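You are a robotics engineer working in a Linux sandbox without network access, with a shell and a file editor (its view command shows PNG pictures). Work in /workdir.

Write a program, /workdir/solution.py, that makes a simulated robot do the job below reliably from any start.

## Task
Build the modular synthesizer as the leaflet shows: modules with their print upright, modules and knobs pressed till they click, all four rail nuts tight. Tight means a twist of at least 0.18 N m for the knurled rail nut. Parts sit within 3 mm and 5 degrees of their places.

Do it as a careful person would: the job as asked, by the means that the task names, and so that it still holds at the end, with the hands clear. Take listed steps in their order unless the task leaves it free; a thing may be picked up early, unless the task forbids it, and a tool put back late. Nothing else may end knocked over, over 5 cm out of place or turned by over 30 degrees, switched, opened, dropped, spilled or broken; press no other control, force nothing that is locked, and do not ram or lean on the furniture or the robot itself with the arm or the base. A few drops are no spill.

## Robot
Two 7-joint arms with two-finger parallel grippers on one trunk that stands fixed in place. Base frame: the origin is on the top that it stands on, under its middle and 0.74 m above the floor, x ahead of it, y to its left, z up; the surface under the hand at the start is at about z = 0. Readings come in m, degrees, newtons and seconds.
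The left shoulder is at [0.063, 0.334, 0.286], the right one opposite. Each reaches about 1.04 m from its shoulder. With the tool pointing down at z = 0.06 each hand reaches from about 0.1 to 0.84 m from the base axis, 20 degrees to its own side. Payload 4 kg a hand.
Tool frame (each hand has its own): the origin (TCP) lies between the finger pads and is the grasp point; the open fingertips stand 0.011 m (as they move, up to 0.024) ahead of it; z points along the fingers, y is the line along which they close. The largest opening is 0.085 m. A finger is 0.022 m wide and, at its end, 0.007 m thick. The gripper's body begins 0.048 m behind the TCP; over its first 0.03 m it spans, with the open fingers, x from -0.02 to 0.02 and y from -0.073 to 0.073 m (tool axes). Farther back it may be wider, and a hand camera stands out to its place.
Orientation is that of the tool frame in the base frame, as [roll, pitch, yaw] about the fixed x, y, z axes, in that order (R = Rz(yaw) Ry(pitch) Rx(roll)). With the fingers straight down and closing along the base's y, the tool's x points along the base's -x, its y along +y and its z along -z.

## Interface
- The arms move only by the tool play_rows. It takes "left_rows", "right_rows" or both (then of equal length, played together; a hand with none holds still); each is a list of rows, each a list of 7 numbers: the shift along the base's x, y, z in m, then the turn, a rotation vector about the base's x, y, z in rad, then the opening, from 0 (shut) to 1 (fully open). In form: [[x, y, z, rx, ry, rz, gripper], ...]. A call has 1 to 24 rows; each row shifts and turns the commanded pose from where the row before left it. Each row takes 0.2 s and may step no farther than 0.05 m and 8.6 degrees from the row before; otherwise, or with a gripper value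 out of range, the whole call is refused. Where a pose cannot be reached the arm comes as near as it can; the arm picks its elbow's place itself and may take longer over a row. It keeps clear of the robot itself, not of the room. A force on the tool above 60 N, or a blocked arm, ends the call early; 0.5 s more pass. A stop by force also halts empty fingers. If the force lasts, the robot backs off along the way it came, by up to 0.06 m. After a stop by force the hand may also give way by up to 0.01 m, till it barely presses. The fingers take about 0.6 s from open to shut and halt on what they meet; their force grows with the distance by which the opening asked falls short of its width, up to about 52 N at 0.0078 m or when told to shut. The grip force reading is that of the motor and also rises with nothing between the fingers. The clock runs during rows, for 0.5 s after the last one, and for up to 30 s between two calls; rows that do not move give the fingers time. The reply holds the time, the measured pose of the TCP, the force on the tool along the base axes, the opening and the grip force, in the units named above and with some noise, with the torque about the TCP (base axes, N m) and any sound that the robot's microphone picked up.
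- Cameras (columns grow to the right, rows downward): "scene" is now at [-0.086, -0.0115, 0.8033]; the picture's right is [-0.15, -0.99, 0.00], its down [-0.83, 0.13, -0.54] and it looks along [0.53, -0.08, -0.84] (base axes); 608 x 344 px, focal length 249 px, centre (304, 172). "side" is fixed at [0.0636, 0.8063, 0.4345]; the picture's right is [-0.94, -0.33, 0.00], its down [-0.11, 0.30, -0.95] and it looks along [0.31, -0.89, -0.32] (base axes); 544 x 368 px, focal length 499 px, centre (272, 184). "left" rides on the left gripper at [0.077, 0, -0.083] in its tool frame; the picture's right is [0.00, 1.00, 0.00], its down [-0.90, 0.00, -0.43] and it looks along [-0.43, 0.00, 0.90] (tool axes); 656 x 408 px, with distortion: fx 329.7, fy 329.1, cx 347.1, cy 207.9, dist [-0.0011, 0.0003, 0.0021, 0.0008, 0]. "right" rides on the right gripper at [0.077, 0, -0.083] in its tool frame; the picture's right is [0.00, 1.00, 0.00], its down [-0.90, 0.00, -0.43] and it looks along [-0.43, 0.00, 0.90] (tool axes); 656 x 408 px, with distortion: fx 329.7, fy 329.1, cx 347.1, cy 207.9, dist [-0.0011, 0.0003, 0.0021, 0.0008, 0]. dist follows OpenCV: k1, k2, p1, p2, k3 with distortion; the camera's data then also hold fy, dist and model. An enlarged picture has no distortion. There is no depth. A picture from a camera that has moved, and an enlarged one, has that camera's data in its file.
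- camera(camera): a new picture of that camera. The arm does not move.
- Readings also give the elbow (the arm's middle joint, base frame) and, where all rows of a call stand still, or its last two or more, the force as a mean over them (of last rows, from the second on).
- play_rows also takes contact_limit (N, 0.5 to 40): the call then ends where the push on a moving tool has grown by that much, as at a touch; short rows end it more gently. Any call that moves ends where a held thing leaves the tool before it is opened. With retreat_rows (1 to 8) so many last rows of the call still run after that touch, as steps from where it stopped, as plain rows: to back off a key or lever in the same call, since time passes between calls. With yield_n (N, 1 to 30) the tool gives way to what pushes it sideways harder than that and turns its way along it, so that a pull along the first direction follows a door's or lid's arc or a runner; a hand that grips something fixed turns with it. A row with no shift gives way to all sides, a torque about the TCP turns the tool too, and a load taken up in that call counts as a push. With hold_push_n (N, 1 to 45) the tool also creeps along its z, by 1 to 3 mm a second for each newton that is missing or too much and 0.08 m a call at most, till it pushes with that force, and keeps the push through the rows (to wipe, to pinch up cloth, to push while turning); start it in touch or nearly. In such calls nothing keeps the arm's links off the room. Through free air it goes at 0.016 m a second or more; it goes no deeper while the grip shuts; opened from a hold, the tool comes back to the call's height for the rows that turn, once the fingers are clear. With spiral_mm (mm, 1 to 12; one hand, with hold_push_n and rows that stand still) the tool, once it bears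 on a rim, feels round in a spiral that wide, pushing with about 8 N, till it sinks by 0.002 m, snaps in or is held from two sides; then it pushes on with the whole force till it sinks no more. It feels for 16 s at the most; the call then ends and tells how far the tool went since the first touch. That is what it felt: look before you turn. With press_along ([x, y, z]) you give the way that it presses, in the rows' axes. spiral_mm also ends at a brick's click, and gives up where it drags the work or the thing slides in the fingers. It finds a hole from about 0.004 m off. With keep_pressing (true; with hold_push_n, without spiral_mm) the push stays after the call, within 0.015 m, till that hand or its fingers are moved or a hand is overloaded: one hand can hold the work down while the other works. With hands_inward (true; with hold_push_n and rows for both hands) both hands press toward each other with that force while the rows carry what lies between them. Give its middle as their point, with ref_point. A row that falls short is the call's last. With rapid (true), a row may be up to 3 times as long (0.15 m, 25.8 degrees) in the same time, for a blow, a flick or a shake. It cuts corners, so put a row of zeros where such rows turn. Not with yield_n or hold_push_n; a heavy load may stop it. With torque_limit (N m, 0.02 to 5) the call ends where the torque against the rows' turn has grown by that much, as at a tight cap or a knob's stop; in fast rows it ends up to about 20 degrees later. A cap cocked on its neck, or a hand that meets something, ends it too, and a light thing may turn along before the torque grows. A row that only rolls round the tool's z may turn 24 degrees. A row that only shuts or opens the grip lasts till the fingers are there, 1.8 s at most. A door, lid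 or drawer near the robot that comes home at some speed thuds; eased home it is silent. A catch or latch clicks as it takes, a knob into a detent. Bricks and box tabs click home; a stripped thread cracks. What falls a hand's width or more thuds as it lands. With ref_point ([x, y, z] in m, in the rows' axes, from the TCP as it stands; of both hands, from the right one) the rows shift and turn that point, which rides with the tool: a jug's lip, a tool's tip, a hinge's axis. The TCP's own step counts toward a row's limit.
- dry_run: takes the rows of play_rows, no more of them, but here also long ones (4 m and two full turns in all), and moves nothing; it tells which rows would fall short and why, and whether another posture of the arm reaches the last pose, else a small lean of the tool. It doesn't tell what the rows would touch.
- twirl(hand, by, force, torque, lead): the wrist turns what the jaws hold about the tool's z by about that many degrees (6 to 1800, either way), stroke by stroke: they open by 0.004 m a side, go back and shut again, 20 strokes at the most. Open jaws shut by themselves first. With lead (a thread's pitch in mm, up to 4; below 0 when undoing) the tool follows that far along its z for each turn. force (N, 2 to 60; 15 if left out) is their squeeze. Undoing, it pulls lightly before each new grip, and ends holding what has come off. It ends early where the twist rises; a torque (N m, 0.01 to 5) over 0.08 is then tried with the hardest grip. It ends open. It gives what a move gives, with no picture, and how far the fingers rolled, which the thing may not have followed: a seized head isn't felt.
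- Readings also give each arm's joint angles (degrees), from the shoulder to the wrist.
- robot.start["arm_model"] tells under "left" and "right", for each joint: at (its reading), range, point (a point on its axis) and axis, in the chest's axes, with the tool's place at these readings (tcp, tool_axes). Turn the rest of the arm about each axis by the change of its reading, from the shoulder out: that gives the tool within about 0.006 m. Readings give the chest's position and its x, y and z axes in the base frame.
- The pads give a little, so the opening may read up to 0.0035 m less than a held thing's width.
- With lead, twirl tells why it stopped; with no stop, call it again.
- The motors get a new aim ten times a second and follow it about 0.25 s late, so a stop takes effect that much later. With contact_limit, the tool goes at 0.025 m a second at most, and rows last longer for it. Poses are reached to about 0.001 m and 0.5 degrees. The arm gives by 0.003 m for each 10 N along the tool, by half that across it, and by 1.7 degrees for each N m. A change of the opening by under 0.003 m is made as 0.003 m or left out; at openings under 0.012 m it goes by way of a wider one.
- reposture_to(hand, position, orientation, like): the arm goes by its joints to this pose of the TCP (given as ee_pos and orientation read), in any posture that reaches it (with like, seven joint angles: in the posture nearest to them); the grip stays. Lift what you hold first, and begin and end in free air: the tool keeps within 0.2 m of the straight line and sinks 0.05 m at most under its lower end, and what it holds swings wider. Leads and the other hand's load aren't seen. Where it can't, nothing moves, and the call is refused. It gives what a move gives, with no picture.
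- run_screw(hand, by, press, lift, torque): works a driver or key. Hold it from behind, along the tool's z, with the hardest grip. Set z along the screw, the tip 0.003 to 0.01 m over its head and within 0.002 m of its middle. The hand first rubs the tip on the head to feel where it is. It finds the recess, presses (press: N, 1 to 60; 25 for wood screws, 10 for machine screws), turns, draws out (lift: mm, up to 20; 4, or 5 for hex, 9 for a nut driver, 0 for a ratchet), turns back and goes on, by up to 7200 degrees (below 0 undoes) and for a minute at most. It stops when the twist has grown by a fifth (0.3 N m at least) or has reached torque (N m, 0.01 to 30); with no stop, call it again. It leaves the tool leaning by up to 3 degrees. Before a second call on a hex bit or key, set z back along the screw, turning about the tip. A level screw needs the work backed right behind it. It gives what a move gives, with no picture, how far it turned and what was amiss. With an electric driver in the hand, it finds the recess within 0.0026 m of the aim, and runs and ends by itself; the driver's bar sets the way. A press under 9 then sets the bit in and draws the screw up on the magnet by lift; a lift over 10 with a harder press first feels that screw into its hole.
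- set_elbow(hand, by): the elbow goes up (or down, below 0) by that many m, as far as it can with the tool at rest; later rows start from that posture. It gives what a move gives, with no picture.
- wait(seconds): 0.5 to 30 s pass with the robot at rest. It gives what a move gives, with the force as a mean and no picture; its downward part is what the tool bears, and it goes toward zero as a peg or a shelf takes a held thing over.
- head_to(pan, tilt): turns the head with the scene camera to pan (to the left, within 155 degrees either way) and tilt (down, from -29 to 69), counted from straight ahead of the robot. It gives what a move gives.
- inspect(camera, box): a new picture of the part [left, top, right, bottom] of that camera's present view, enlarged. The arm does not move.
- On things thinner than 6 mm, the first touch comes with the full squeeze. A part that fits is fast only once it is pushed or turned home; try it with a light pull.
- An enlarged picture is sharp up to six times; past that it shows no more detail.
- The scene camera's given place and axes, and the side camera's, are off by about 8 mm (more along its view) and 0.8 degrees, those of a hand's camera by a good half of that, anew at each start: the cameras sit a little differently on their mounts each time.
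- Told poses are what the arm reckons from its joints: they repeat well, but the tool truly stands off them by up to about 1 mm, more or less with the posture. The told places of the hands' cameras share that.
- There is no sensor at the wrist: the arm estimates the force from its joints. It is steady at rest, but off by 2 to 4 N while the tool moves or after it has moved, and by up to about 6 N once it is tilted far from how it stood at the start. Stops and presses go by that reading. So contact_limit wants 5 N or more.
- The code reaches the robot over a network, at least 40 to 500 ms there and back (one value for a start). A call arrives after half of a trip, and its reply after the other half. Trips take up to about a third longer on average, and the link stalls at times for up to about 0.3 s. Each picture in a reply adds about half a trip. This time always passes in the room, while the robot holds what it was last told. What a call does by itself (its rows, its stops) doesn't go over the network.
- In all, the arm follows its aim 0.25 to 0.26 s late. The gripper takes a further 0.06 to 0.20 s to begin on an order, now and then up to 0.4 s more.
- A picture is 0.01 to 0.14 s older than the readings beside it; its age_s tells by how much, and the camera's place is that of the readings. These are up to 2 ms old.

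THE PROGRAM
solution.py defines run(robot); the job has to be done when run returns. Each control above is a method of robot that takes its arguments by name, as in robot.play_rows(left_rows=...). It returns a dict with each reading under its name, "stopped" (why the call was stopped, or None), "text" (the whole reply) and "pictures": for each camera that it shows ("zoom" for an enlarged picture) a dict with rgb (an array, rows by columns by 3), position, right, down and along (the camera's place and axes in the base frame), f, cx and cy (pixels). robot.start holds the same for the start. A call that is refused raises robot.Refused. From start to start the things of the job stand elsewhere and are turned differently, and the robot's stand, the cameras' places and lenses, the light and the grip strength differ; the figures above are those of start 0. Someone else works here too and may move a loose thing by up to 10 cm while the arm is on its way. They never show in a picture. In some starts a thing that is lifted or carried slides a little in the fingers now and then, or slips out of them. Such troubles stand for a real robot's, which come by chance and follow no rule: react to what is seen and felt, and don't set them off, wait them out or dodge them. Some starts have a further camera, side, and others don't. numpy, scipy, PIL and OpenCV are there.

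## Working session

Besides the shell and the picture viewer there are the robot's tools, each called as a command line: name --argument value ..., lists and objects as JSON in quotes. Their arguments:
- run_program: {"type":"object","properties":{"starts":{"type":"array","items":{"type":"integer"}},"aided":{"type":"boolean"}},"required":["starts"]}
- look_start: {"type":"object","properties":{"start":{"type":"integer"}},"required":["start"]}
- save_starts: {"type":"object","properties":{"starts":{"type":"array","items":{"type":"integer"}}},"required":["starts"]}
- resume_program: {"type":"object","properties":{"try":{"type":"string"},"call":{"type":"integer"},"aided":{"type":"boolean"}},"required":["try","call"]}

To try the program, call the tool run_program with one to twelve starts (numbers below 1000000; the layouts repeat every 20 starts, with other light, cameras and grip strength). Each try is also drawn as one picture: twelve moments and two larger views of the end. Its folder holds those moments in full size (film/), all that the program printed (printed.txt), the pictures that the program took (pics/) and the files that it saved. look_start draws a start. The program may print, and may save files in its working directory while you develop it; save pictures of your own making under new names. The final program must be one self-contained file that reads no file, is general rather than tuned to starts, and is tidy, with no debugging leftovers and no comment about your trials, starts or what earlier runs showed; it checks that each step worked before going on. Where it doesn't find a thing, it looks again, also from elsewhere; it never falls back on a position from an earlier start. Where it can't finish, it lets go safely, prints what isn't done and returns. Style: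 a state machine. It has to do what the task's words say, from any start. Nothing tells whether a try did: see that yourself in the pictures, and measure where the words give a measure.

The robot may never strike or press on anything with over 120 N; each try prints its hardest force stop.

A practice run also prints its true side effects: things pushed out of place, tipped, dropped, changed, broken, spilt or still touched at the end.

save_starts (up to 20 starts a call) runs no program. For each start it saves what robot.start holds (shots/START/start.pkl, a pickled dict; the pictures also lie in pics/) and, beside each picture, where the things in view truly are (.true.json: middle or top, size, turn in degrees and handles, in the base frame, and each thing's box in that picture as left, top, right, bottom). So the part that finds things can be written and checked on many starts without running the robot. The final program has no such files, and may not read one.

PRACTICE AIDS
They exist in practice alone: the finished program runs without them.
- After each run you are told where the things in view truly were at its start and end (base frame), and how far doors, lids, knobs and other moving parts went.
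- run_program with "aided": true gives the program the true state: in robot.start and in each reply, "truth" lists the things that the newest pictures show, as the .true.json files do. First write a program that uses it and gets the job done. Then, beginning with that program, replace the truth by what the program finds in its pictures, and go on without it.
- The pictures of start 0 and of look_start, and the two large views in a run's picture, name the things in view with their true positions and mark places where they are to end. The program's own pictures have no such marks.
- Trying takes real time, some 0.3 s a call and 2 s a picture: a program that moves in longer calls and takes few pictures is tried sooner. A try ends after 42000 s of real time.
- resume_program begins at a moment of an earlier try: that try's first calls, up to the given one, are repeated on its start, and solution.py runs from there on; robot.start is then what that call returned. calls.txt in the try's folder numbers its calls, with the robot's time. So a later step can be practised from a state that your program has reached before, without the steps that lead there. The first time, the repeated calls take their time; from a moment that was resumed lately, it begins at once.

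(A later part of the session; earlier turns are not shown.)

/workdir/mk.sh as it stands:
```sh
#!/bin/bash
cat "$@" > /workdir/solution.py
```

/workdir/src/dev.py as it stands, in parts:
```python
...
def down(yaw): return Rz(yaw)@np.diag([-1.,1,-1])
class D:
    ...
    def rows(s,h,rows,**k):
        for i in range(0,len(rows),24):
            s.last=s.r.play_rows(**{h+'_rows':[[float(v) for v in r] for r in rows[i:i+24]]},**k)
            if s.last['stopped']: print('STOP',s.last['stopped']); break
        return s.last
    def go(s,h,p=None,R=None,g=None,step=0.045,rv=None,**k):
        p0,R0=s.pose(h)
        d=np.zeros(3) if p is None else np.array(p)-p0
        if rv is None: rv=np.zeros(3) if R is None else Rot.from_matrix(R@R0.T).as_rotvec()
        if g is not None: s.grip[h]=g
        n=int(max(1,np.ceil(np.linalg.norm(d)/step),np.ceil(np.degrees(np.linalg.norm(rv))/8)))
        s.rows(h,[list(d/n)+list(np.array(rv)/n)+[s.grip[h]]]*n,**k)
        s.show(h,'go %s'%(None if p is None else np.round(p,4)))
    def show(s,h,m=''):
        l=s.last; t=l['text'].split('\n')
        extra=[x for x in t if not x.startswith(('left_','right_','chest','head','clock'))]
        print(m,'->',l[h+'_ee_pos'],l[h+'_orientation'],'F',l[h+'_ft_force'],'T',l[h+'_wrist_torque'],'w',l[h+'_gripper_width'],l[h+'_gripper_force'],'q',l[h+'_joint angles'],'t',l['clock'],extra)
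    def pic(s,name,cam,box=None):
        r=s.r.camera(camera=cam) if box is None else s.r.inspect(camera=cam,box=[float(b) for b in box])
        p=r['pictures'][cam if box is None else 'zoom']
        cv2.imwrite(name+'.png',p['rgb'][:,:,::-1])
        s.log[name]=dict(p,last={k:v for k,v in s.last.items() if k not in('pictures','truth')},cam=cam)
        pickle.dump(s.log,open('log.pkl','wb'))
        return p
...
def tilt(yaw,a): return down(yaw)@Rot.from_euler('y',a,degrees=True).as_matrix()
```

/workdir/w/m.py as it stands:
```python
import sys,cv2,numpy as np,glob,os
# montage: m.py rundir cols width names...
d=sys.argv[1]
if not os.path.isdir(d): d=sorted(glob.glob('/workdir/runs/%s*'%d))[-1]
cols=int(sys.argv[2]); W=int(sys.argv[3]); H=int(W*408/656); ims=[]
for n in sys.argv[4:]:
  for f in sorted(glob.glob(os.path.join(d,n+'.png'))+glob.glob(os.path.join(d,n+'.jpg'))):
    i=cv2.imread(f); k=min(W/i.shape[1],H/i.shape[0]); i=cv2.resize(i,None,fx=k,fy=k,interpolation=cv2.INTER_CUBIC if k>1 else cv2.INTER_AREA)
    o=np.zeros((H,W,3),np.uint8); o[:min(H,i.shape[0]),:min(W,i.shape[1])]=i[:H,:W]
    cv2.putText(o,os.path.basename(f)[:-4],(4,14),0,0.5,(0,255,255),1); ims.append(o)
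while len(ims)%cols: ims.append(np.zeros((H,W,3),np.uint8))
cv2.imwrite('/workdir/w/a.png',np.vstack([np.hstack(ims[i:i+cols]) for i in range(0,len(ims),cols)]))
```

View /workdir/w/a.png

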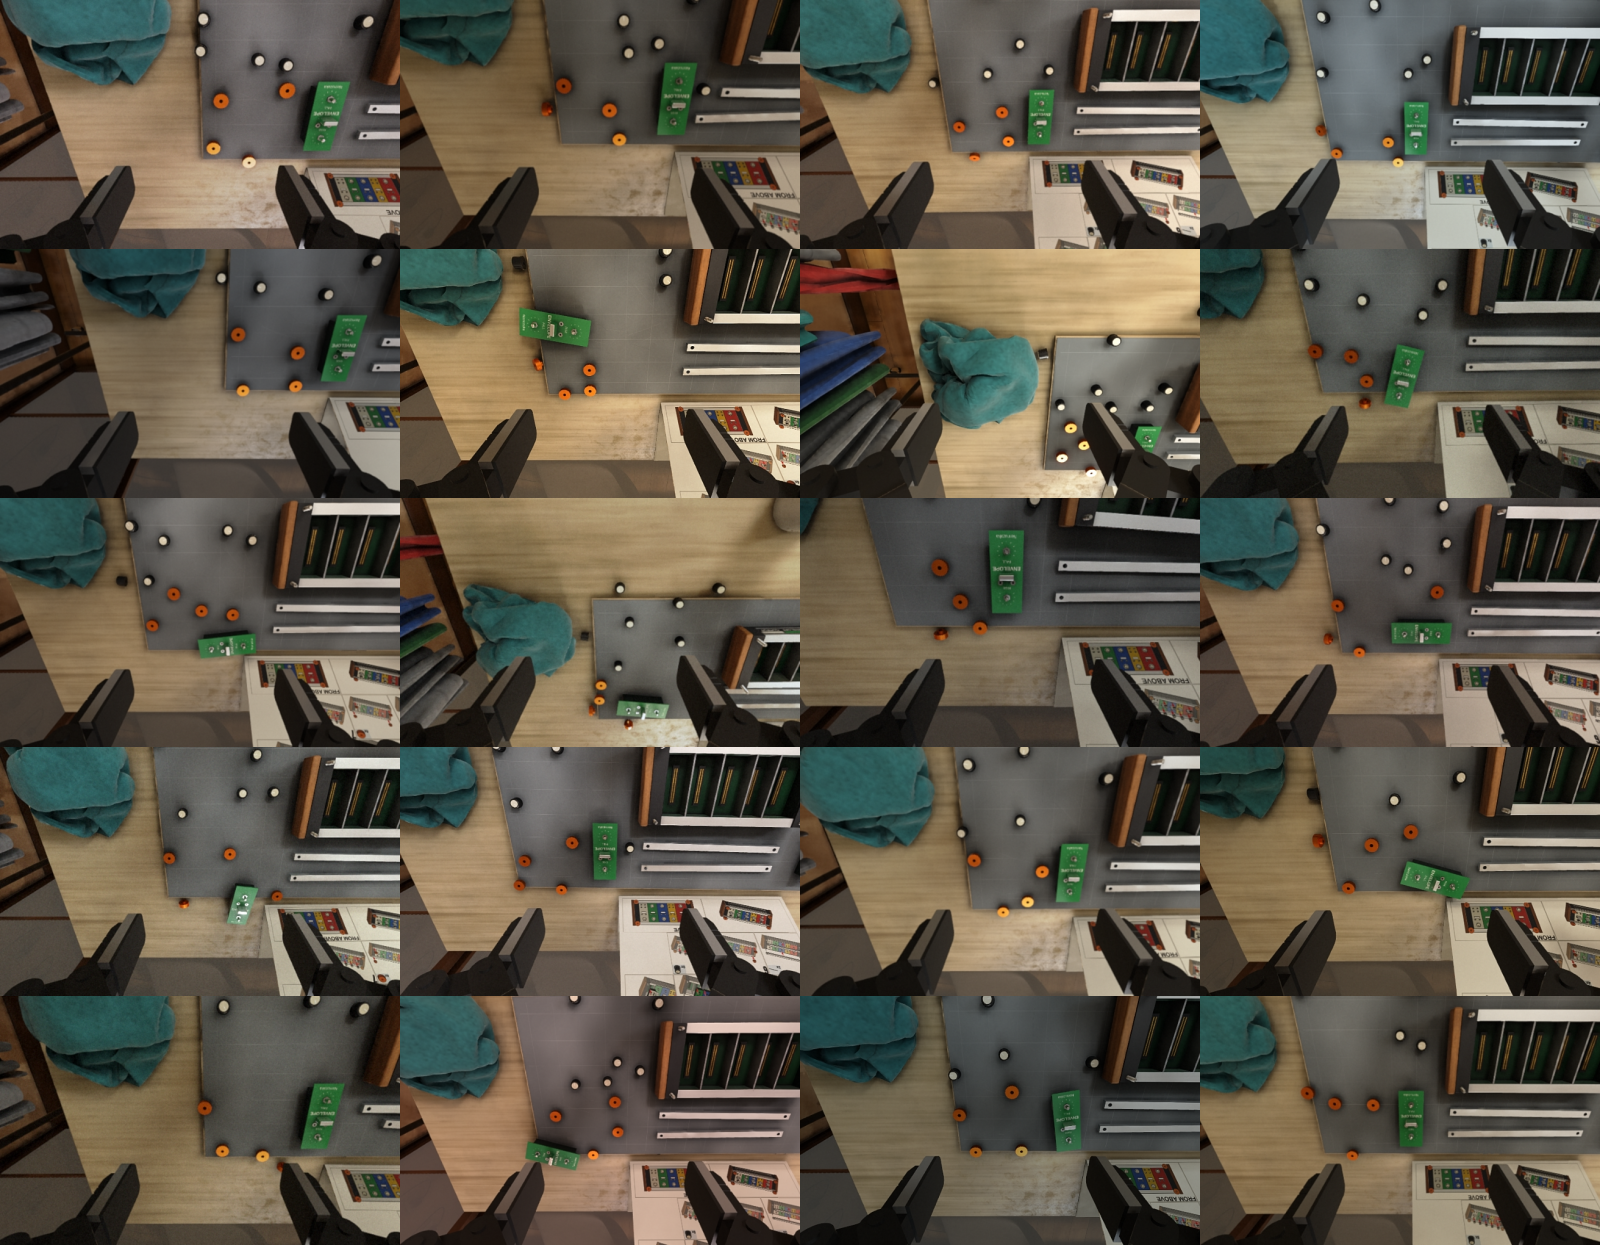

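```bash
cd /workdir; python3 -c "
import pickle,numpy as np
from scipy.spatial.transform import Rotation as Rot
np.set_printoptions(precision=4,suppress=True,linewidth=200)
L=pickle.load(open('runs/003_start0/log.pkl','rb'))
for n,p in L.items():
    h=p['cam']; st=p['last']
    if h not in('left','right'): continue
    R=Rot.from_euler('xyz',st[h+'_orientation'],degrees=True).as_matrix()
    print(n,h,R.T@(p['position']-st[h+'_ee_pos']),R.T@p['along'],R.T@p['right'],p['rgb'].shape[:2],p['f'],p.get('fy'),p['cx'],p['cy'],p['position'])
"; cat runs/003_start0/calls.txt | head -20 | tr '\n' ';'; ls runs/003_start0/pics | wc -l; du -sh runs/003_start0; df -h /workdir
```

```text
case right [ 0.077   0.0006 -0.0829] [-0.4289  0.0028  0.9034] [ 0.0013  1.     -0.0025] (408, 656) 329.7 329.1 347.1 207.9 [ 0.3496 -0.1486  0.3601]
caseL right [ 0.077   0.0004 -0.0831] [-0.4292  0.0037  0.9032] [ 0.0016  1.     -0.0034] (412, 656) 786.6 None 116.5 203.8 [ 0.3497 -0.1488  0.3602]
caseR right [ 0.077   0.0003 -0.0832] [-0.4293  0.0039  0.9031] [ 0.0016  1.     -0.0036] (412, 656) 786.6 None 536.7 206.4 [ 0.3497 -0.1489  0.3603]
case2 right [ 0.0773  0.0009 -0.083 ] [-0.4306 -0.0004  0.9026] [0.0008 1.     0.0008] (408, 656) 329.7 329.1 347.1 207.9 [ 0.3494 -0.2939  0.2602]
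stud1 right [ 0.0774  0.0011 -0.0832] [-0.4311 -0.0008  0.9023] [0.0009 1.     0.0013] (412, 656) 1872.3 None 327.4 765.2 [ 0.3494 -0.2937  0.2604]
stud2 right [ 0.0774  0.0012 -0.0832] [-0.4311 -0.0006  0.9024] [0.0009 1.     0.0011] (412, 656) 1877.9 None 324.9 -362.0 [ 0.3494 -0.2936  0.2604]
slot right [ 0.0774  0.0012 -0.0832] [-0.4311 -0.0006  0.9024] [0.0008 1.     0.001 ] (412, 656) 722.3 None 203.5 205.0 [ 0.3494 -0.2936  0.2604]
env right [ 0.0773  0.0008 -0.083 ] [-0.4324 -0.0041  0.9017] [-0.0003  1.      0.0044] (412, 656) 569.1 None 328.6 208.0 [ 0.486  -0.3844  0.24  ]
railend right [ 0.0778  0.0013 -0.083 ] [-0.4336 -0.004   0.9011] [0.0003 1.     0.0046] (412, 656) 2041.6 None -531.5 308.1 [ 0.4856 -0.3839  0.2402]
nut right [ 0.078   0.0013 -0.0831] [-0.4337 -0.0041  0.9011] [0.0003 1.     0.0046] (412, 656) 1996.1 None 957.5 639.0 [ 0.4855 -0.3839  0.2404]
knob right [ 0.078   0.0013 -0.0832] [-0.4338 -0.004   0.901 ] [0.0002 1.     0.0045] (412, 656) 1996.1 None 1015.5 1023.5 [ 0.4855 -0.3839  0.2405]
knobs right [ 0.0764  0.0005 -0.0833] [-0.4273 -0.0024  0.9041] [-0.0013  1.      0.0019] (408, 656) 329.7 329.1 347.1 207.9 [ 0.2214 -0.4993  0.3331]
out left [ 0.0771  0.0016 -0.0824] [-0.4302  0.0012  0.9028] [ 0.0003  1.     -0.0012] (412, 656) 569.8 None 331.6 206.6 [0.3191 0.0874 0.2397]
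osc left [ 0.0774  0.0014 -0.0816] [-0.432   0.0017  0.9019] [ 0.0017  1.     -0.0011] (412, 656) 569.6 None 329.1 206.3 [0.5068 0.0873 0.239 ]
fil left [ 0.0766  0.0022 -0.0828] [-0.4288  0.0044  0.9034] [ 0.0029  1.     -0.0034] (412, 656) 569.7 None 325.2 207.0 [0.4822 0.2799 0.2398]
wob left [ 0.0769  0.0012 -0.0824] [-0.4301  0.0019  0.9028] [ 0.0013  1.     -0.0015] (412, 656) 567.5 None 328.8 206.6 [0.342  0.2704 0.2388]
fing left [ 0.0769  0.0012 -0.0823] [-0.4304  0.0019  0.9026] [ 0.0014  1.     -0.0013] (408, 656) 329.7 329.1 347.1 207.9 [0.342  0.2705 0.2388]
fing0 left [ 0.0769  0.0012 -0.0823] [-0.4304  0.0018  0.9026] [ 0.0014  1.     -0.0013] (408, 656) 329.7 329.1 347.1 207.9 [0.342  0.2705 0.2388]
1 3.0 s play_rows;2 3.2 s inspect;3 3.5 s inspect;4 3.8 s inspect;5 4.1 s inspect;6 7.1 s play_rows;7 7.3 s camera;8 7.6 s inspect;9 7.9 s inspect;10 9.7 s play_rows;11 9.9 s camera;12 10.2 s inspect;13 10.5 s inspect;14 10.8 s inspect;15 12.4 s play_rows;16 12.6 s inspect;17 12.9 s inspect;18 13.2 s inspect;19 13.5 s inspect;20 15.8 s play_rows;60
42M	runs/003_start0
Filesystem      Size  Used Avail Use% Mounted on
/dev/vda        252G  1.5G   80G   2% /
```

```bash
cd /workdir
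cat > w/e2.py <<'EOF'
def run(robot):
    d=D(robot)
    def settle(h,t=1.0):
        d.last=robot.wait(seconds=t)
    d.go('left',[0.35,0.40,0.30],down(60))
    for h in ('right','left'):
        c=[0.35,-0.15,0.25]
        d.go(h,c,down(40))
        for i in range(3): settle(h,0.5); d.show(h,'settle')
        for k,yaw in enumerate((40,90,180,270)):
            d.go(h,c,down(yaw)); settle(h); d.show(h,'settled')
            d.pic(f'{h}_{yaw}',h); d.pic(f'{h}_{yaw}z',h,[128,40,568,313])
        for k,(p,R) in enumerate([([0.35,-0.07,0.16],down(270)),([0.35,-0.23,0.16],down(270)),([0.33,-0.15,0.2],tilt(180,25)),([0.35,-0.23,0.16],down(90)),([0.35,-0.07,0.16],down(90))]):
            d.go(h,p,R); settle(h); d.pic(f'{h}_v{k}',h); d.pic(f'{h}_v{k}z',h,[128,40,568,313])
        if h=='right':
            for s in (0.0002,0.0002,0.0002,-0.0002,-0.0002,0.001,-0.001):
                d.rows(h,[[s,0,s,0,0,s*5,1]]); d.show(h,'step %g'%s); settle(h,0.5); d.show(h,'   ')
        d.go(h,g=0.3); settle(h); d.pic(f'{h}_f3',h,[267,230,427,330])
        d.go(h,g=0.0); settle(h); d.pic(f'{h}_f0',h,[267,230,427,330])
        d.go(h,[0.35,-0.15,0.25],g=1)
        d.go(h,[0.35,0.45 if h=='left' else -0.55,0.25])
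EOF
./mk.sh src/dev.py w/e2.py
```

```text
(no output)
```

run_program --starts '[0]'

```text
start 0: the program ran to its end; ended at 138 s after 111 calls; force stops 0; side effects: none; picture: runs/004_start0/film.png
truly, at the start (base frame, m): module case middle [0.35, -0.15, 0.046], turned -90.0 degrees; clamp rail middle [0.475, -0.15, 0.017], turned -91.0 degrees; clamp rail middle [0.525, -0.15, 0.017], turned -89.0 degrees; oscillator module middle [0.507, 0.086, 0.035], turned -24.0 degrees; wobbler module middle [0.342, 0.27, 0.035], turned 24.0 degrees; filter module middle [0.482, 0.277, 0.035], turned -138.0 degrees; envelope module middle [0.485, -0.385, 0.035], turned -90.0 degrees; output module middle [0.32, 0.085, 0.035], turned -90.0 degrees; knurled rail nut middle [0.439, -0.452, 0.019], turned -172.0 degrees; knurled rail nut middle [0.457, -0.563, 0.019], turned -95.0 degrees; knurled rail nut middle [0.585, -0.505, 0.019], turned 157.0 degrees; knurled rail nut middle [0.552, -0.576, 0.019], turned 161.0 degrees; module knob middle [0.22, -0.375, 0.009], turned -24.0 degrees; module knob middle [0.332, -0.591, 0.02], turned -1.0 degrees; module knob middle [0.398, -0.458, 0.02], turned 122.0 degrees; module knob middle [0.22, -0.537, 0.009], turned -175.0 degrees
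truly, at the end (base frame, m): module case middle [0.35, -0.15, 0.046], turned -90.0 degrees; clamp rail middle [0.475, -0.15, 0.017], turned -91.0 degrees; clamp rail middle [0.525, -0.15, 0.017], turned -89.0 degrees; oscillator module middle [0.507, 0.086, 0.035], turned -24.0 degrees; wobbler module middle [0.342, 0.27, 0.035], turned 24.0 degrees; filter module middle [0.482, 0.277, 0.035], turned -138.0 degrees; envelope module middle [0.485, -0.385, 0.035], turned -90.0 degrees; output module middle [0.32, 0.085, 0.035], turned -90.0 degrees; knurled rail nut middle [0.439, -0.452, 0.019], turned -172.0 degrees; knurled rail nut middle [0.457, -0.563, 0.019], turned -95.0 degrees; knurled rail nut middle [0.585, -0.505, 0.019], turned 157.0 degrees; knurled rail nut middle [0.552, -0.576, 0.019], turned 161.0 degrees; module knob middle [0.22, -0.375, 0.009], turned -24.0 degrees; module knob middle [0.332, -0.591, 0.02], turned -1.0 degrees; module knob middle [0.398, -0.458, 0.02], turned 122.0 degrees; module knob middle [0.22, -0.537, 0.009], turned -175.0 degrees
851 0.1 q [76.8, 39.5, 36.7, 65.8, -22.6, 81.3, -133.5] t 102.0 ["left joints allow a turn about the tool's z of: [350.0, -50.0]"]
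settled -> [0.35, -0.1494, 0.2495] [179.9, 0.1, 89.9] F [-0.8, 1.3, -3.0] T [-0.11, 0.0, 0.1] w 0.0851 0.1 q [76.8, 39.4, 36.6, 65.9, -22.5, 81.2, -133.3] t 103.7 []
go [ 0.35 -0.07  0.16] -> [0.3493, -0.0698, 0.1604] [-179.9, 0.2, 89.9] F [-0.2, 0.5, -1.5] T [0.04, 0.05, 0.04] w 0.0851 0.1 q [75.8, 35.8, 35.4, 90.7, -23.1, 60.9, -124.0] t 105.6 ["left joints allow a turn about the tool's z of: [360.0, -80.0]"]
go [ 0.35 -0.23  0.16] -> [0.3503, -0.2302, 0.159] [-180.0, -0.4, 89.9] F [-2.7, 1.0, -1.3] T [-0.16, -0.25, -0.05] w 0.0851 0.0 q [75.9, 53.6, 34.3, 54.3, -27.3, 79.1, -138.1] t 109.4 ["left joints allow a turn about the tool's z of: [350.0, -40.0]"]
go [ 0.33 -0.15  0.2 ] -> [0.3291, -0.1496, 0.1997] [179.8, -25.4, -0.1] F [-0.7, 1.0, -2.2] T [-0.01, -0.15, 0.05] w 0.0851 0.0 q [91.0, 34.2, 27.4, 88.8, 11.1, 51.0, -75.3] t 114.8 ["left joints allow a turn about the tool's z of: [280.0, -120.0]"]
go [ 0.35 -0.23  0.16] -> [0.3511, -0.2294, 0.1596] [-180.0, 0.2, -90.1] F [0.8, -0.2, -0.8] T [0.06, 0.22, 0.1] w 0.0851 0.1 q [59.0, 51.6, -8.6, 53.4, 7.1, 75.6, 23.9] t 120.3 ["left joints allow a turn about the tool's z of: [170.0, -220.0]"]
go [ 0.35 -0.07  0.16] -> [0.3493, -0.0715, 0.1605] [-179.9, 0.1, -90.0] F [0.7, -0.1, -1.6] T [0.14, 0.11, 0.05] w 0.0851 0.1 q [47.6, 33.7, -10.5, 89.1, 7.0, 57.9, 29.9] t 124.9 ["left joints allow a turn about the tool's z of: [190.0, -260.0]"]
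go None -> [0.349, -0.0725, 0.1603] [-179.8, 0.1, -90.0] F [-0.8, -0.2, -1.5] T [0.07, -0.24, 0.09] w 0.0253 0.2 q [47.6, 33.8, -10.5, 89.0, 7.1, 57.8, 29.8] t 128.5 ["left joints allow a turn about the tool's z of: [190.0, -260.0]"]
go None -> [0.3494, -0.0714, 0.1602] [-179.8, 0.1, -90.0] F [-0.7, 0.0, -2.4] T [0.07, -0.16, 0.15] w 0.0 38.3 q [47.6, 33.7, -10.5, 89.2, 7.1, 57.8, 29.9] t 131.6 ["left joints allow a turn about the tool's z of: [190.0, -260.0]"]
go [ 0.35 -0.15  0.25] -> [0.3498, -0.1497, 0.2497] [-179.7, 0.0, -89.8] F [2.6, -0.2, -4.8] T [0.11, 0.34, 0.03] w 0.0851 0.1 q [53.4, 37.4, -10.8, 64.7, 6.9, 78.4, 26.4] t 134.9 ["left joints allow a turn about the tool's z of: [170.0, -230.0]"]
go [0.35 0.45 0.25] -> [0.3495, 0.45, 0.2504] [-179.7, -0.4, -89.8] F [0.3, 0.6, -2.0] T [-0.04, 0.08, 0.07] w 0.0851 0.0 q [-9.1, 4.4, 15.2, 113.3, -1.9, 62.4, 114.9] t 138.4 ["left joints allow a turn about the tool's z of: [60.0, -290.0]"]
```

```bash
cd /workdir; sed -e 's/F .* q / q /' -e 's/joints allow a turn about the tool.s z of//' runs/004_start0/printed.txt | cut -c1-200 | head -36; python3 w/m.py 004 3 560 'right_*z' 'right_f?' left_f0
```

```text
go [0.35 0.4  0.3 ] -> [0.3497, 0.4018, 0.3002] [-179.7, -0.3, -119.9]  q [-3.7, -0.4, 10.9, 108.3, -0.4, 72.0, 134.6] t 2.6 ["left : [40.0, -310.0]"]
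go [ 0.35 -0.15  0.25] -> [0.3489, -0.1493, 0.2498] [-179.8, 0.1, -139.9]  q [25.8, 8.5, -7.1, 108.7, 1.4, 62.8, -173.3] t 5.5 ["right : [0.0, -360.0]"]
settle -> [0.3493, -0.1499, 0.2504] [-179.9, 0.2, -140.0]  q [25.7, 8.4, -7.0, 108.6, 1.2, 62.9, -173.1] t 6.7 []
settle -> [0.3493, -0.1499, 0.2504] [-179.9, 0.2, -140.0]  q [25.7, 8.4, -7.0, 108.6, 1.2, 62.9, -173.1] t 7.9 []
settle -> [0.3493, -0.1499, 0.2504] [-179.9, 0.2, -140.0]  q [25.7, 8.4, -7.0, 108.6, 1.2, 62.9, -173.1] t 9.1 []
go [ 0.35 -0.15  0.25] -> [0.3504, -0.1501, 0.2504] [179.7, -0.2, -140.0]  q [25.4, 8.8, -6.9, 108.1, 0.9, 63.4, -172.5] t 9.9 ["right : [0.0, -360.0]"]
settled -> [0.3504, -0.15, 0.2505] [179.7, -0.1, -140.0]  q [25.4, 8.7, -6.9, 108.2, 0.9, 63.3, -172.6] t 11.6 []
go [ 0.35 -0.15  0.25] -> [0.3493, -0.1498, 0.2494] [-179.7, -0.1, -90.1]  q [21.4, 8.7, -12.2, 108.6, 2.4, 62.7, -124.6] t 14.3 ["right : [50.0, -360.0]"]
settled -> [0.3494, -0.1498, 0.2494] [-179.6, -0.1, -90.0]  q [21.4, 8.7, -12.1, 108.7, 2.4, 62.6, -124.6] t 16.0 []
go [ 0.35 -0.15  0.25] -> [0.3496, -0.1499, 0.2494] [179.7, -0.2, 0.3]  q [13.0, 9.6, -22.0, 108.2, 4.4, 63.0, -36.4] t 19.8 ["right : [140.0, -280.0]"]
settled -> [0.3496, -0.1498, 0.2494] [179.7, -0.2, 0.1]  q [13.1, 9.6, -21.9, 108.2, 4.4, 63.0, -36.6] t 21.4 []
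go [ 0.35 -0.15  0.25] -> [0.3497, -0.1498, 0.2495] [-179.9, 0.2, 90.1]  q [0.3, 11.5, -37.2, 107.6, 7.9, 63.7, 49.6] t 25.1 ["right : [230.0, -190.0]"]
settled -> [0.3497, -0.1498, 0.2495] [-179.8, 0.2, 89.9]  q [0.3, 11.6, -37.2, 107.5, 7.8, 63.7, 49.4] t 26.8 []
go [ 0.35 -0.07  0.16] -> [0.3495, -0.0703, 0.1595] [-179.7, 0.3, 89.9]  q [16.7, 25.9, -34.2, 108.8, 18.3, 51.2, 29.8] t 28.9 ["right : [300.0, -200.0]"]
go [ 0.35 -0.23  0.16] -> [0.3497, -0.2301, 0.1597] [-179.9, -0.4, 89.9]  q [-11.0, 15.7, -35.4, 123.2, 12.3, 44.5, 57.6] t 32.9 ["right : [330.0, -190.0]"]
go [ 0.33 -0.15  0.2 ] -> [0.331, -0.1493, 0.2001] [179.8, -24.9, 0.1]  q [30.6, 2.2, -21.9, 133.7, 37.9, 34.6, -82.1] t 38.8 ["right : [90.0, -260.0]"]
go [ 0.35 -0.23  0.16] -> [0.35, -0.23, 0.1604] [179.9, -0.3, -89.8]  q [13.5, 12.6, -6.5, 123.6, 2.4, 44.1, -111.4] t 44.2 ["right : [70.0, -360.0]"]
go [ 0.35 -0.07  0.16] -> [0.3496, -0.0702, 0.1603] [180.0, 0.2, -89.9]  q [32.9, 21.9, -11.4, 109.8, 5.5, 48.6, -137.1] t 48.8 ["right : [120.0, -360.0]"]
step 0.0002 -> [0.3496, -0.0702, 0.1602] [180.0, 0.2, -89.9]  q [33.0, 22.0, -11.4, 109.8, 5.5, 48.6, -137.1] t 52.7 ["right : [110.0, -360.0]"]
    -> [0.3496, -0.0703, 0.1603] [180.0, 0.2, -89.9]  q [33.0, 21.9, -11.4, 109.8, 5.5, 48.7, -137.1] t 53.9 []
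step 0.0002 -> [0.3496, -0.0703, 0.1603] [180.0, 0.2, -89.9]  q [33.0, 21.9, -11.4, 109.8, 5.5, 48.7, -137.1] t 54.8 ["right : [110.0, -360.0]"]
    -> [0.3496, -0.0703, 0.1603] [180.0, 0.2, -89.9]  q [33.0, 21.9, -11.4, 109.8, 5.5, 48.7, -137.1] t 56.0 []
step 0.0002 -> [0.3502, -0.0701, 0.1609] [180.0, 0.1, -89.9]  q [33.0, 22.0, -11.3, 109.6, 5.4, 48.8, -137.0] t 56.9 ["right : [110.0, -360.0]"]
    -> [0.3502, -0.07, 0.1611] [180.0, 0.2, -89.9]  q [33.0, 22.0, -11.4, 109.6, 5.4, 48.8, -137.0] t 58.1 []
step -0.0002 -> [0.3502, -0.0701, 0.1611] [180.0, 0.2, -89.9]  q [33.0, 22.0, -11.4, 109.6, 5.4, 48.8, -137.0] t 59.0 ["right : [110.0, -360.0]"]
    -> [0.3502, -0.0701, 0.1611] [180.0, 0.2, -89.9]  q [33.0, 22.0, -11.3, 109.6, 5.4, 48.8, -137.0] t 60.2 []
step -0.0002 -> [0.3502, -0.0701, 0.1611] [180.0, 0.2, -89.9]  q [33.0, 22.0, -11.3, 109.6, 5.4, 48.8, -137.0] t 61.1 ["right : [110.0, -360.0]"]
    -> [0.3502, -0.0701, 0.1611] [180.0, 0.2, -89.9]  q [33.0, 22.0, -11.4, 109.6, 5.4, 48.8, -137.0] t 62.2 []
step 0.001 -> [0.3512, -0.0704, 0.1618] [180.0, 0.1, -89.9]  q [32.9, 21.9, -11.3, 109.4, 5.4, 49.1, -136.9] t 63.1 ["right : [110.0, -360.0]"]
    -> [0.3514, -0.0702, 0.1618] [180.0, 0.2, -89.9]  q [32.9, 21.9, -11.3, 109.4, 5.4, 49.1, -136.9] t 64.3 []
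step -0.001 -> [0.3498, -0.0698, 0.1604] [180.0, 0.2, -89.9]  q [33.0, 22.0, -11.3, 109.7, 5.5, 48.7, -137.1] t 65.2 ["right : [110.0, -360.0]"]
    -> [0.3498, -0.0699, 0.1604] [180.0, 0.2, -89.9]  q [33.0, 22.0, -11.3, 109.7, 5.4, 48.7, -137.1] t 66.4 []
go None -> [0.3498, -0.0699, 0.1604] [180.0, 0.2, -89.9]  q [33.0, 22.0, -11.3, 109.7, 5.4, 48.7, -137.1] t 67.7 ["right : [110.0, -360.0]"]
go None -> [0.3498, -0.0699, 0.1604] [180.0, 0.2, -89.9]  q [33.0, 22.0, -11.3, 109.7, 5.4, 48.7, -137.1] t 70.8 ["right : [110.0, -360.0]"]
go [ 0.35 -0.15  0.25] -> [0.3503, -0.1501, 0.2505] [-179.8, 0.3, -90.0]  q [23.0, 8.5, -9.5, 108.6, 1.4, 62.7, -123.2] t 74.2 ["right : [50.0, -360.0]"]
go [ 0.35 -0.55  0.25] -> [0.3511, -0.5491, 0.2495] [-179.9, 0.2, -90.0]  q [-19.6, 11.4, 21.4, 105.6, -4.9, 63.9, -47.2] t 77.5 ["right : [190.0, -230.0]"]
```

View /workdir/w/a.png

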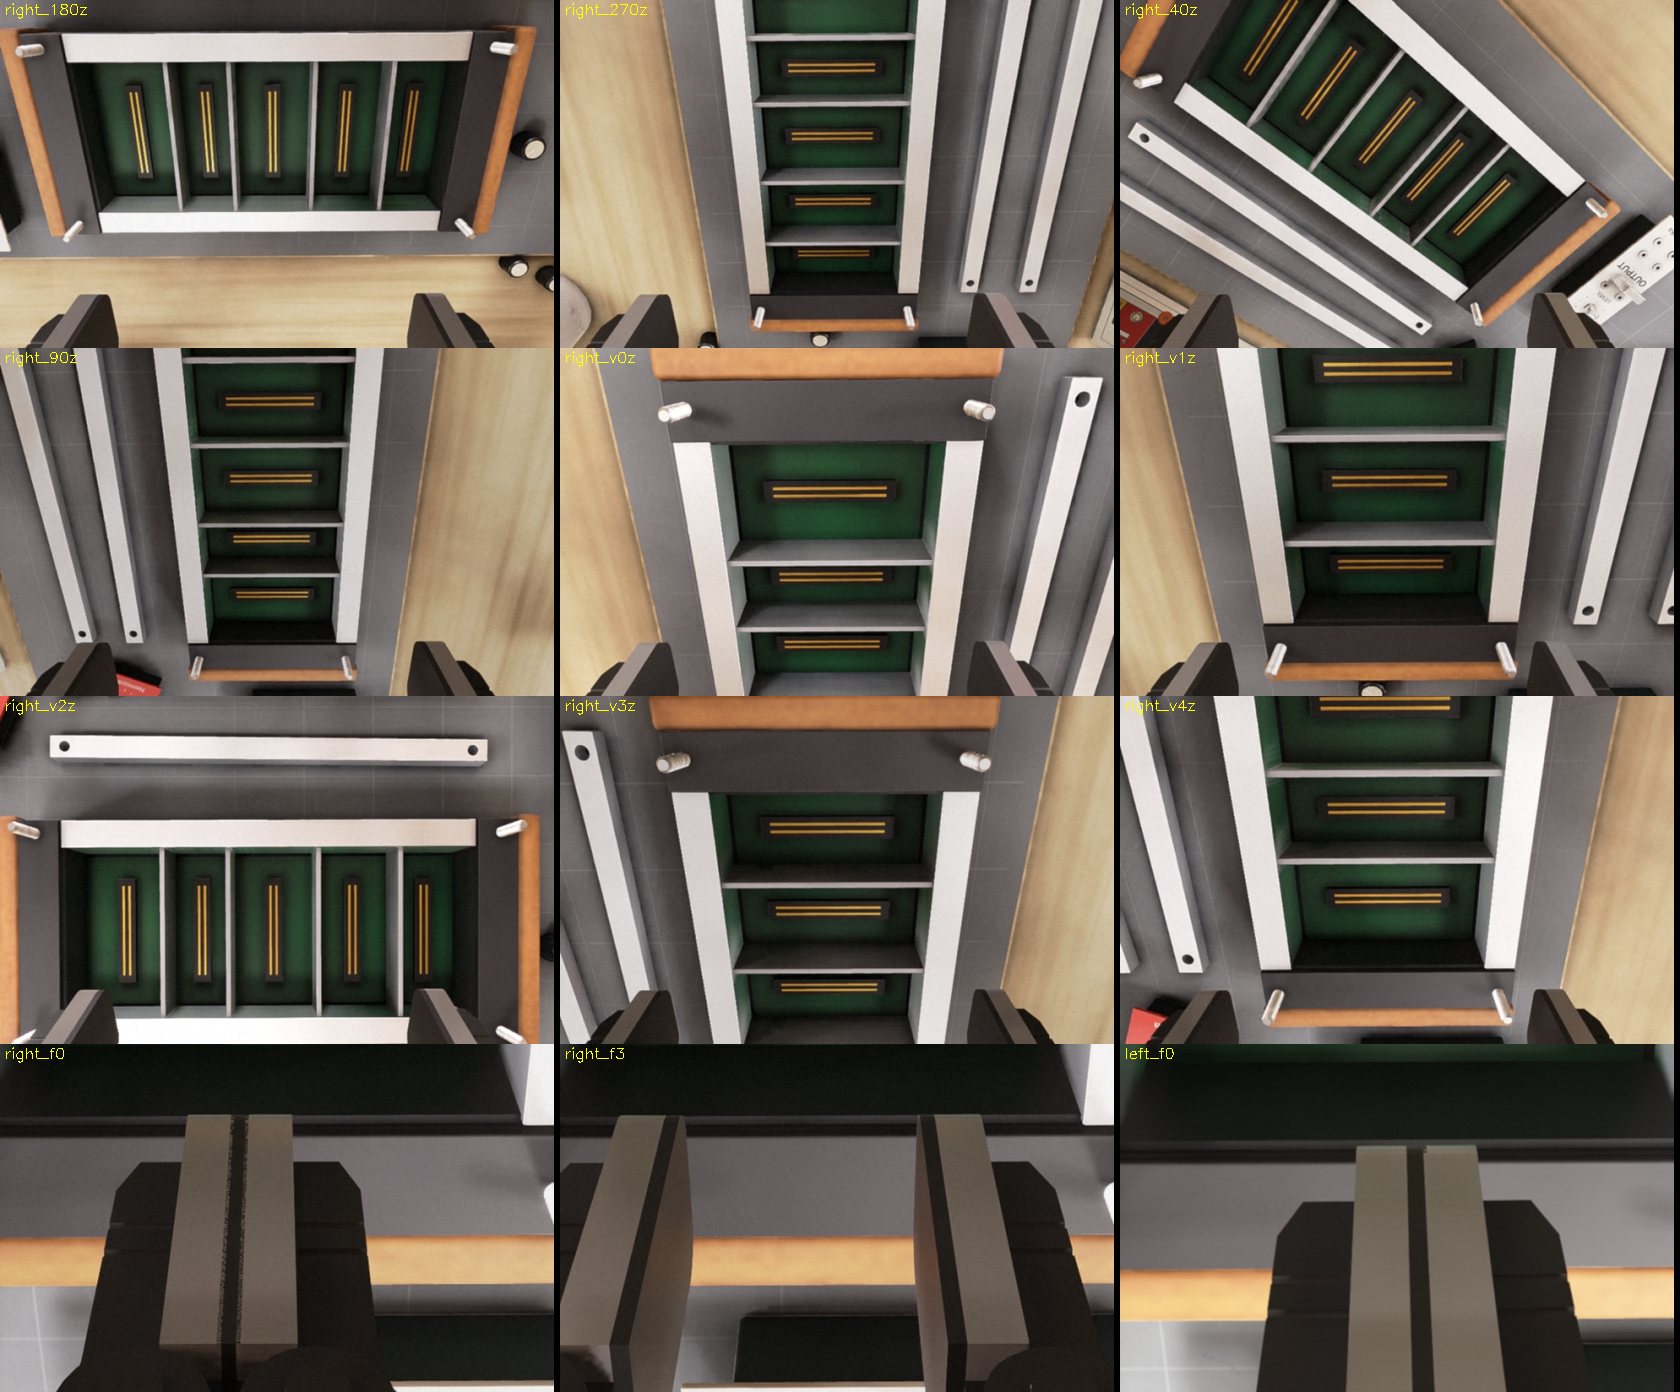

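```bash
cd /workdir
cat > w/t1.py <<'EOF'
import pickle,numpy as np,cv2
from scipy.spatial.transform import Rotation as Rot
from scipy.optimize import minimize
np.set_printoptions(precision=4,suppress=True,linewidth=200)
L=pickle.load(open('runs/004_start0/log.pkl','rb'))
for n,p in L.items():
    if n.endswith('z') or '_f' in n: continue
    h=p['cam']; st=p['last']
    R=Rot.from_euler('xyz',st[h+'_orientation'],degrees=True).as_matrix()
    z=L[n+'z']
    g=lambda a:cv2.cvtColor(a['rgb'],cv2.COLOR_RGB2GRAY).astype(np.float32)
    H,W=z['rgb'].shape[:2]
    u,v=np.meshgrid(np.arange(W),np.arange(H)); x=(u+.5-z['cx'])/z['f']; y=(v+.5-z['cy'])/z['f']
    k1,k2,p1,p2,k3=p['dist']; r2=x*x+y*y; k=1+k1*r2+k2*r2*r2
    xd=x*k+2*p1*x*y+p2*(r2+2*x*x); yd=y*k+p1*(r2+2*y*y)+2*p2*x*y
    w=cv2.remap(g(p),(xd*p['f']+p['cx']-.5).astype(np.float32),(yd*p['fy']+p['cy']-.5).astype(np.float32),cv2.INTER_CUBIC)
    M=np.eye(2,3,dtype=np.float32); cc,M=cv2.findTransformECC(cv2.GaussianBlur(g(z),(0,0),1.3),cv2.GaussianBlur(w,(0,0),1.),M,cv2.MOTION_AFFINE)
    c=np.array([W/2,H/2])
    print(n,R.T@(p['position']-st[h+'_ee_pos']),R.T@p['along'],R.T@p['right'],'shift',M[:,:2]@c+M[:,2]-c,M[0,0],M[1,1],z['f'],z['cx'],z['cy'])
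EOF
python3 w/t1.py
```

```text
right_40 [ 0.0767  0.001  -0.083 ] [-0.43    0.0004  0.9029] [ 0.0004  1.     -0.0003] shift [-0.0101 -0.141 ] 1.0001653 0.99875444 490.2 327.2 253.5
right_90 [ 0.0763  0.0005 -0.083 ] [-0.4303  0.0002  0.9027] [-0.0003  1.     -0.0004] shift [ 0.0313 -0.1963] 1.000783 0.9990983 490.2 327.2 253.5
right_180 [ 0.0763 -0.0006 -0.083 ] [-0.431  -0.0012  0.9024] [0.0001 1.     0.0012] shift [-0.03   -0.1446] 0.99998295 0.99900436 490.2 327.2 253.5
right_270 [ 0.0774 -0.0004 -0.0828] [-0.4295  0.0003  0.903 ] [ 0.0004  1.     -0.0001] shift [ 0.0133 -0.1829] 1.000724 0.9986375 490.2 327.2 253.5
right_v0 [ 0.0773 -0.0004 -0.083 ] [-0.4292  0.0002  0.9033] [ 0.0004  1.     -0.0001] shift [ 0.0746 -0.2459] 1.0005438 1.000375 490.2 327.2 253.5
right_v1 [ 0.0775 -0.0006 -0.0831] [-0.4297 -0.0001  0.903 ] [0.0006 1.     0.0004] shift [ 0.0903 -0.1801] 1.0003306 0.99835086 490.2 327.2 253.5
right_v2 [ 0.0764 -0.0005 -0.0838] [-0.4301 -0.0015  0.9027] [0.0004 1.     0.002 ] shift [-0.0434 -0.3899] 1.0000701 0.9996184 490.2 327.2 253.5
right_v3 [ 0.0763  0.0004 -0.0833] [-0.4318  0.      0.902 ] [ 0.      1.     -0.0001] shift [ 0.0419 -0.1955] 1.000635 1.0000628 490.2 327.2 253.5
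right_v4 [ 0.0767  0.0003 -0.0832] [-0.4305  0.0004  0.9026] [-0.0002  1.     -0.0006] shift [ 0.0506 -0.0823] 1.0004565 0.99911886 490.2 327.2 253.5
left_40 [ 0.0761  0.0012 -0.0824] [-0.4303  0.0013  0.9026] [ 0.      1.     -0.0015] shift [-0.1205 -0.148 ] 1.000027 0.99885833 490.2 327.2 253.5
left_90 [ 0.0754  0.0003 -0.0825] [-0.4302 -0.0006  0.9027] [-0.0002  1.      0.0006] shift [-0.0616 -0.0691] 1.0008314 0.9985715 490.2 327.2 253.5
left_180 [ 0.0766 -0.0014 -0.0824] [-0.4304 -0.0004  0.9026] [0.0001 1.     0.0004] shift [-0.0064 -0.1494] 1.0003377 0.9996824 490.2 327.2 253.5
left_270 [ 0.0783 -0.0003 -0.0823] [-0.4299 -0.0005  0.9029] [0.0003 1.     0.0007] shift [ 0.0258 -0.1263] 1.0008054 0.9983263 490.2 327.2 253.5
left_v0 [ 0.0782 -0.0006 -0.0823] [-0.4287  0.0006  0.9034] [ 0.0007  1.     -0.0004] shift [-0.0643 -0.16  ] 1.0006912 1.0001702 490.2 327.2 253.5
left_v1 [ 0.0782 -0.0004 -0.0821] [-0.4286  0.0006  0.9035] [ 0.0004  1.     -0.0004] shift [ 0.0272 -0.1202] 1.000426 0.99803394 490.2 327.2 253.5
left_v2 [ 0.0761 -0.0013 -0.0826] [-0.4302 -0.0015  0.9027] [0.0001 1.     0.0016] shift [-0.043  -0.4929] 1.0001928 0.9994894 490.2 327.2 253.5
left_v3 [ 0.0756  0.0006 -0.0825] [-0.4311 -0.0002  0.9023] [0.0007 1.     0.0005] shift [ 0.0122 -0.2035] 1.0005542 0.9989814 490.2 327.2 253.5
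left_v4 [ 0.0755  0.0006 -0.0824] [-0.4311  0.0002  0.9024] [0.0008 1.     0.0003] shift [ 0.02   -0.1613] 1.0004933 0.9987371 490.2 327.2 253.5
```

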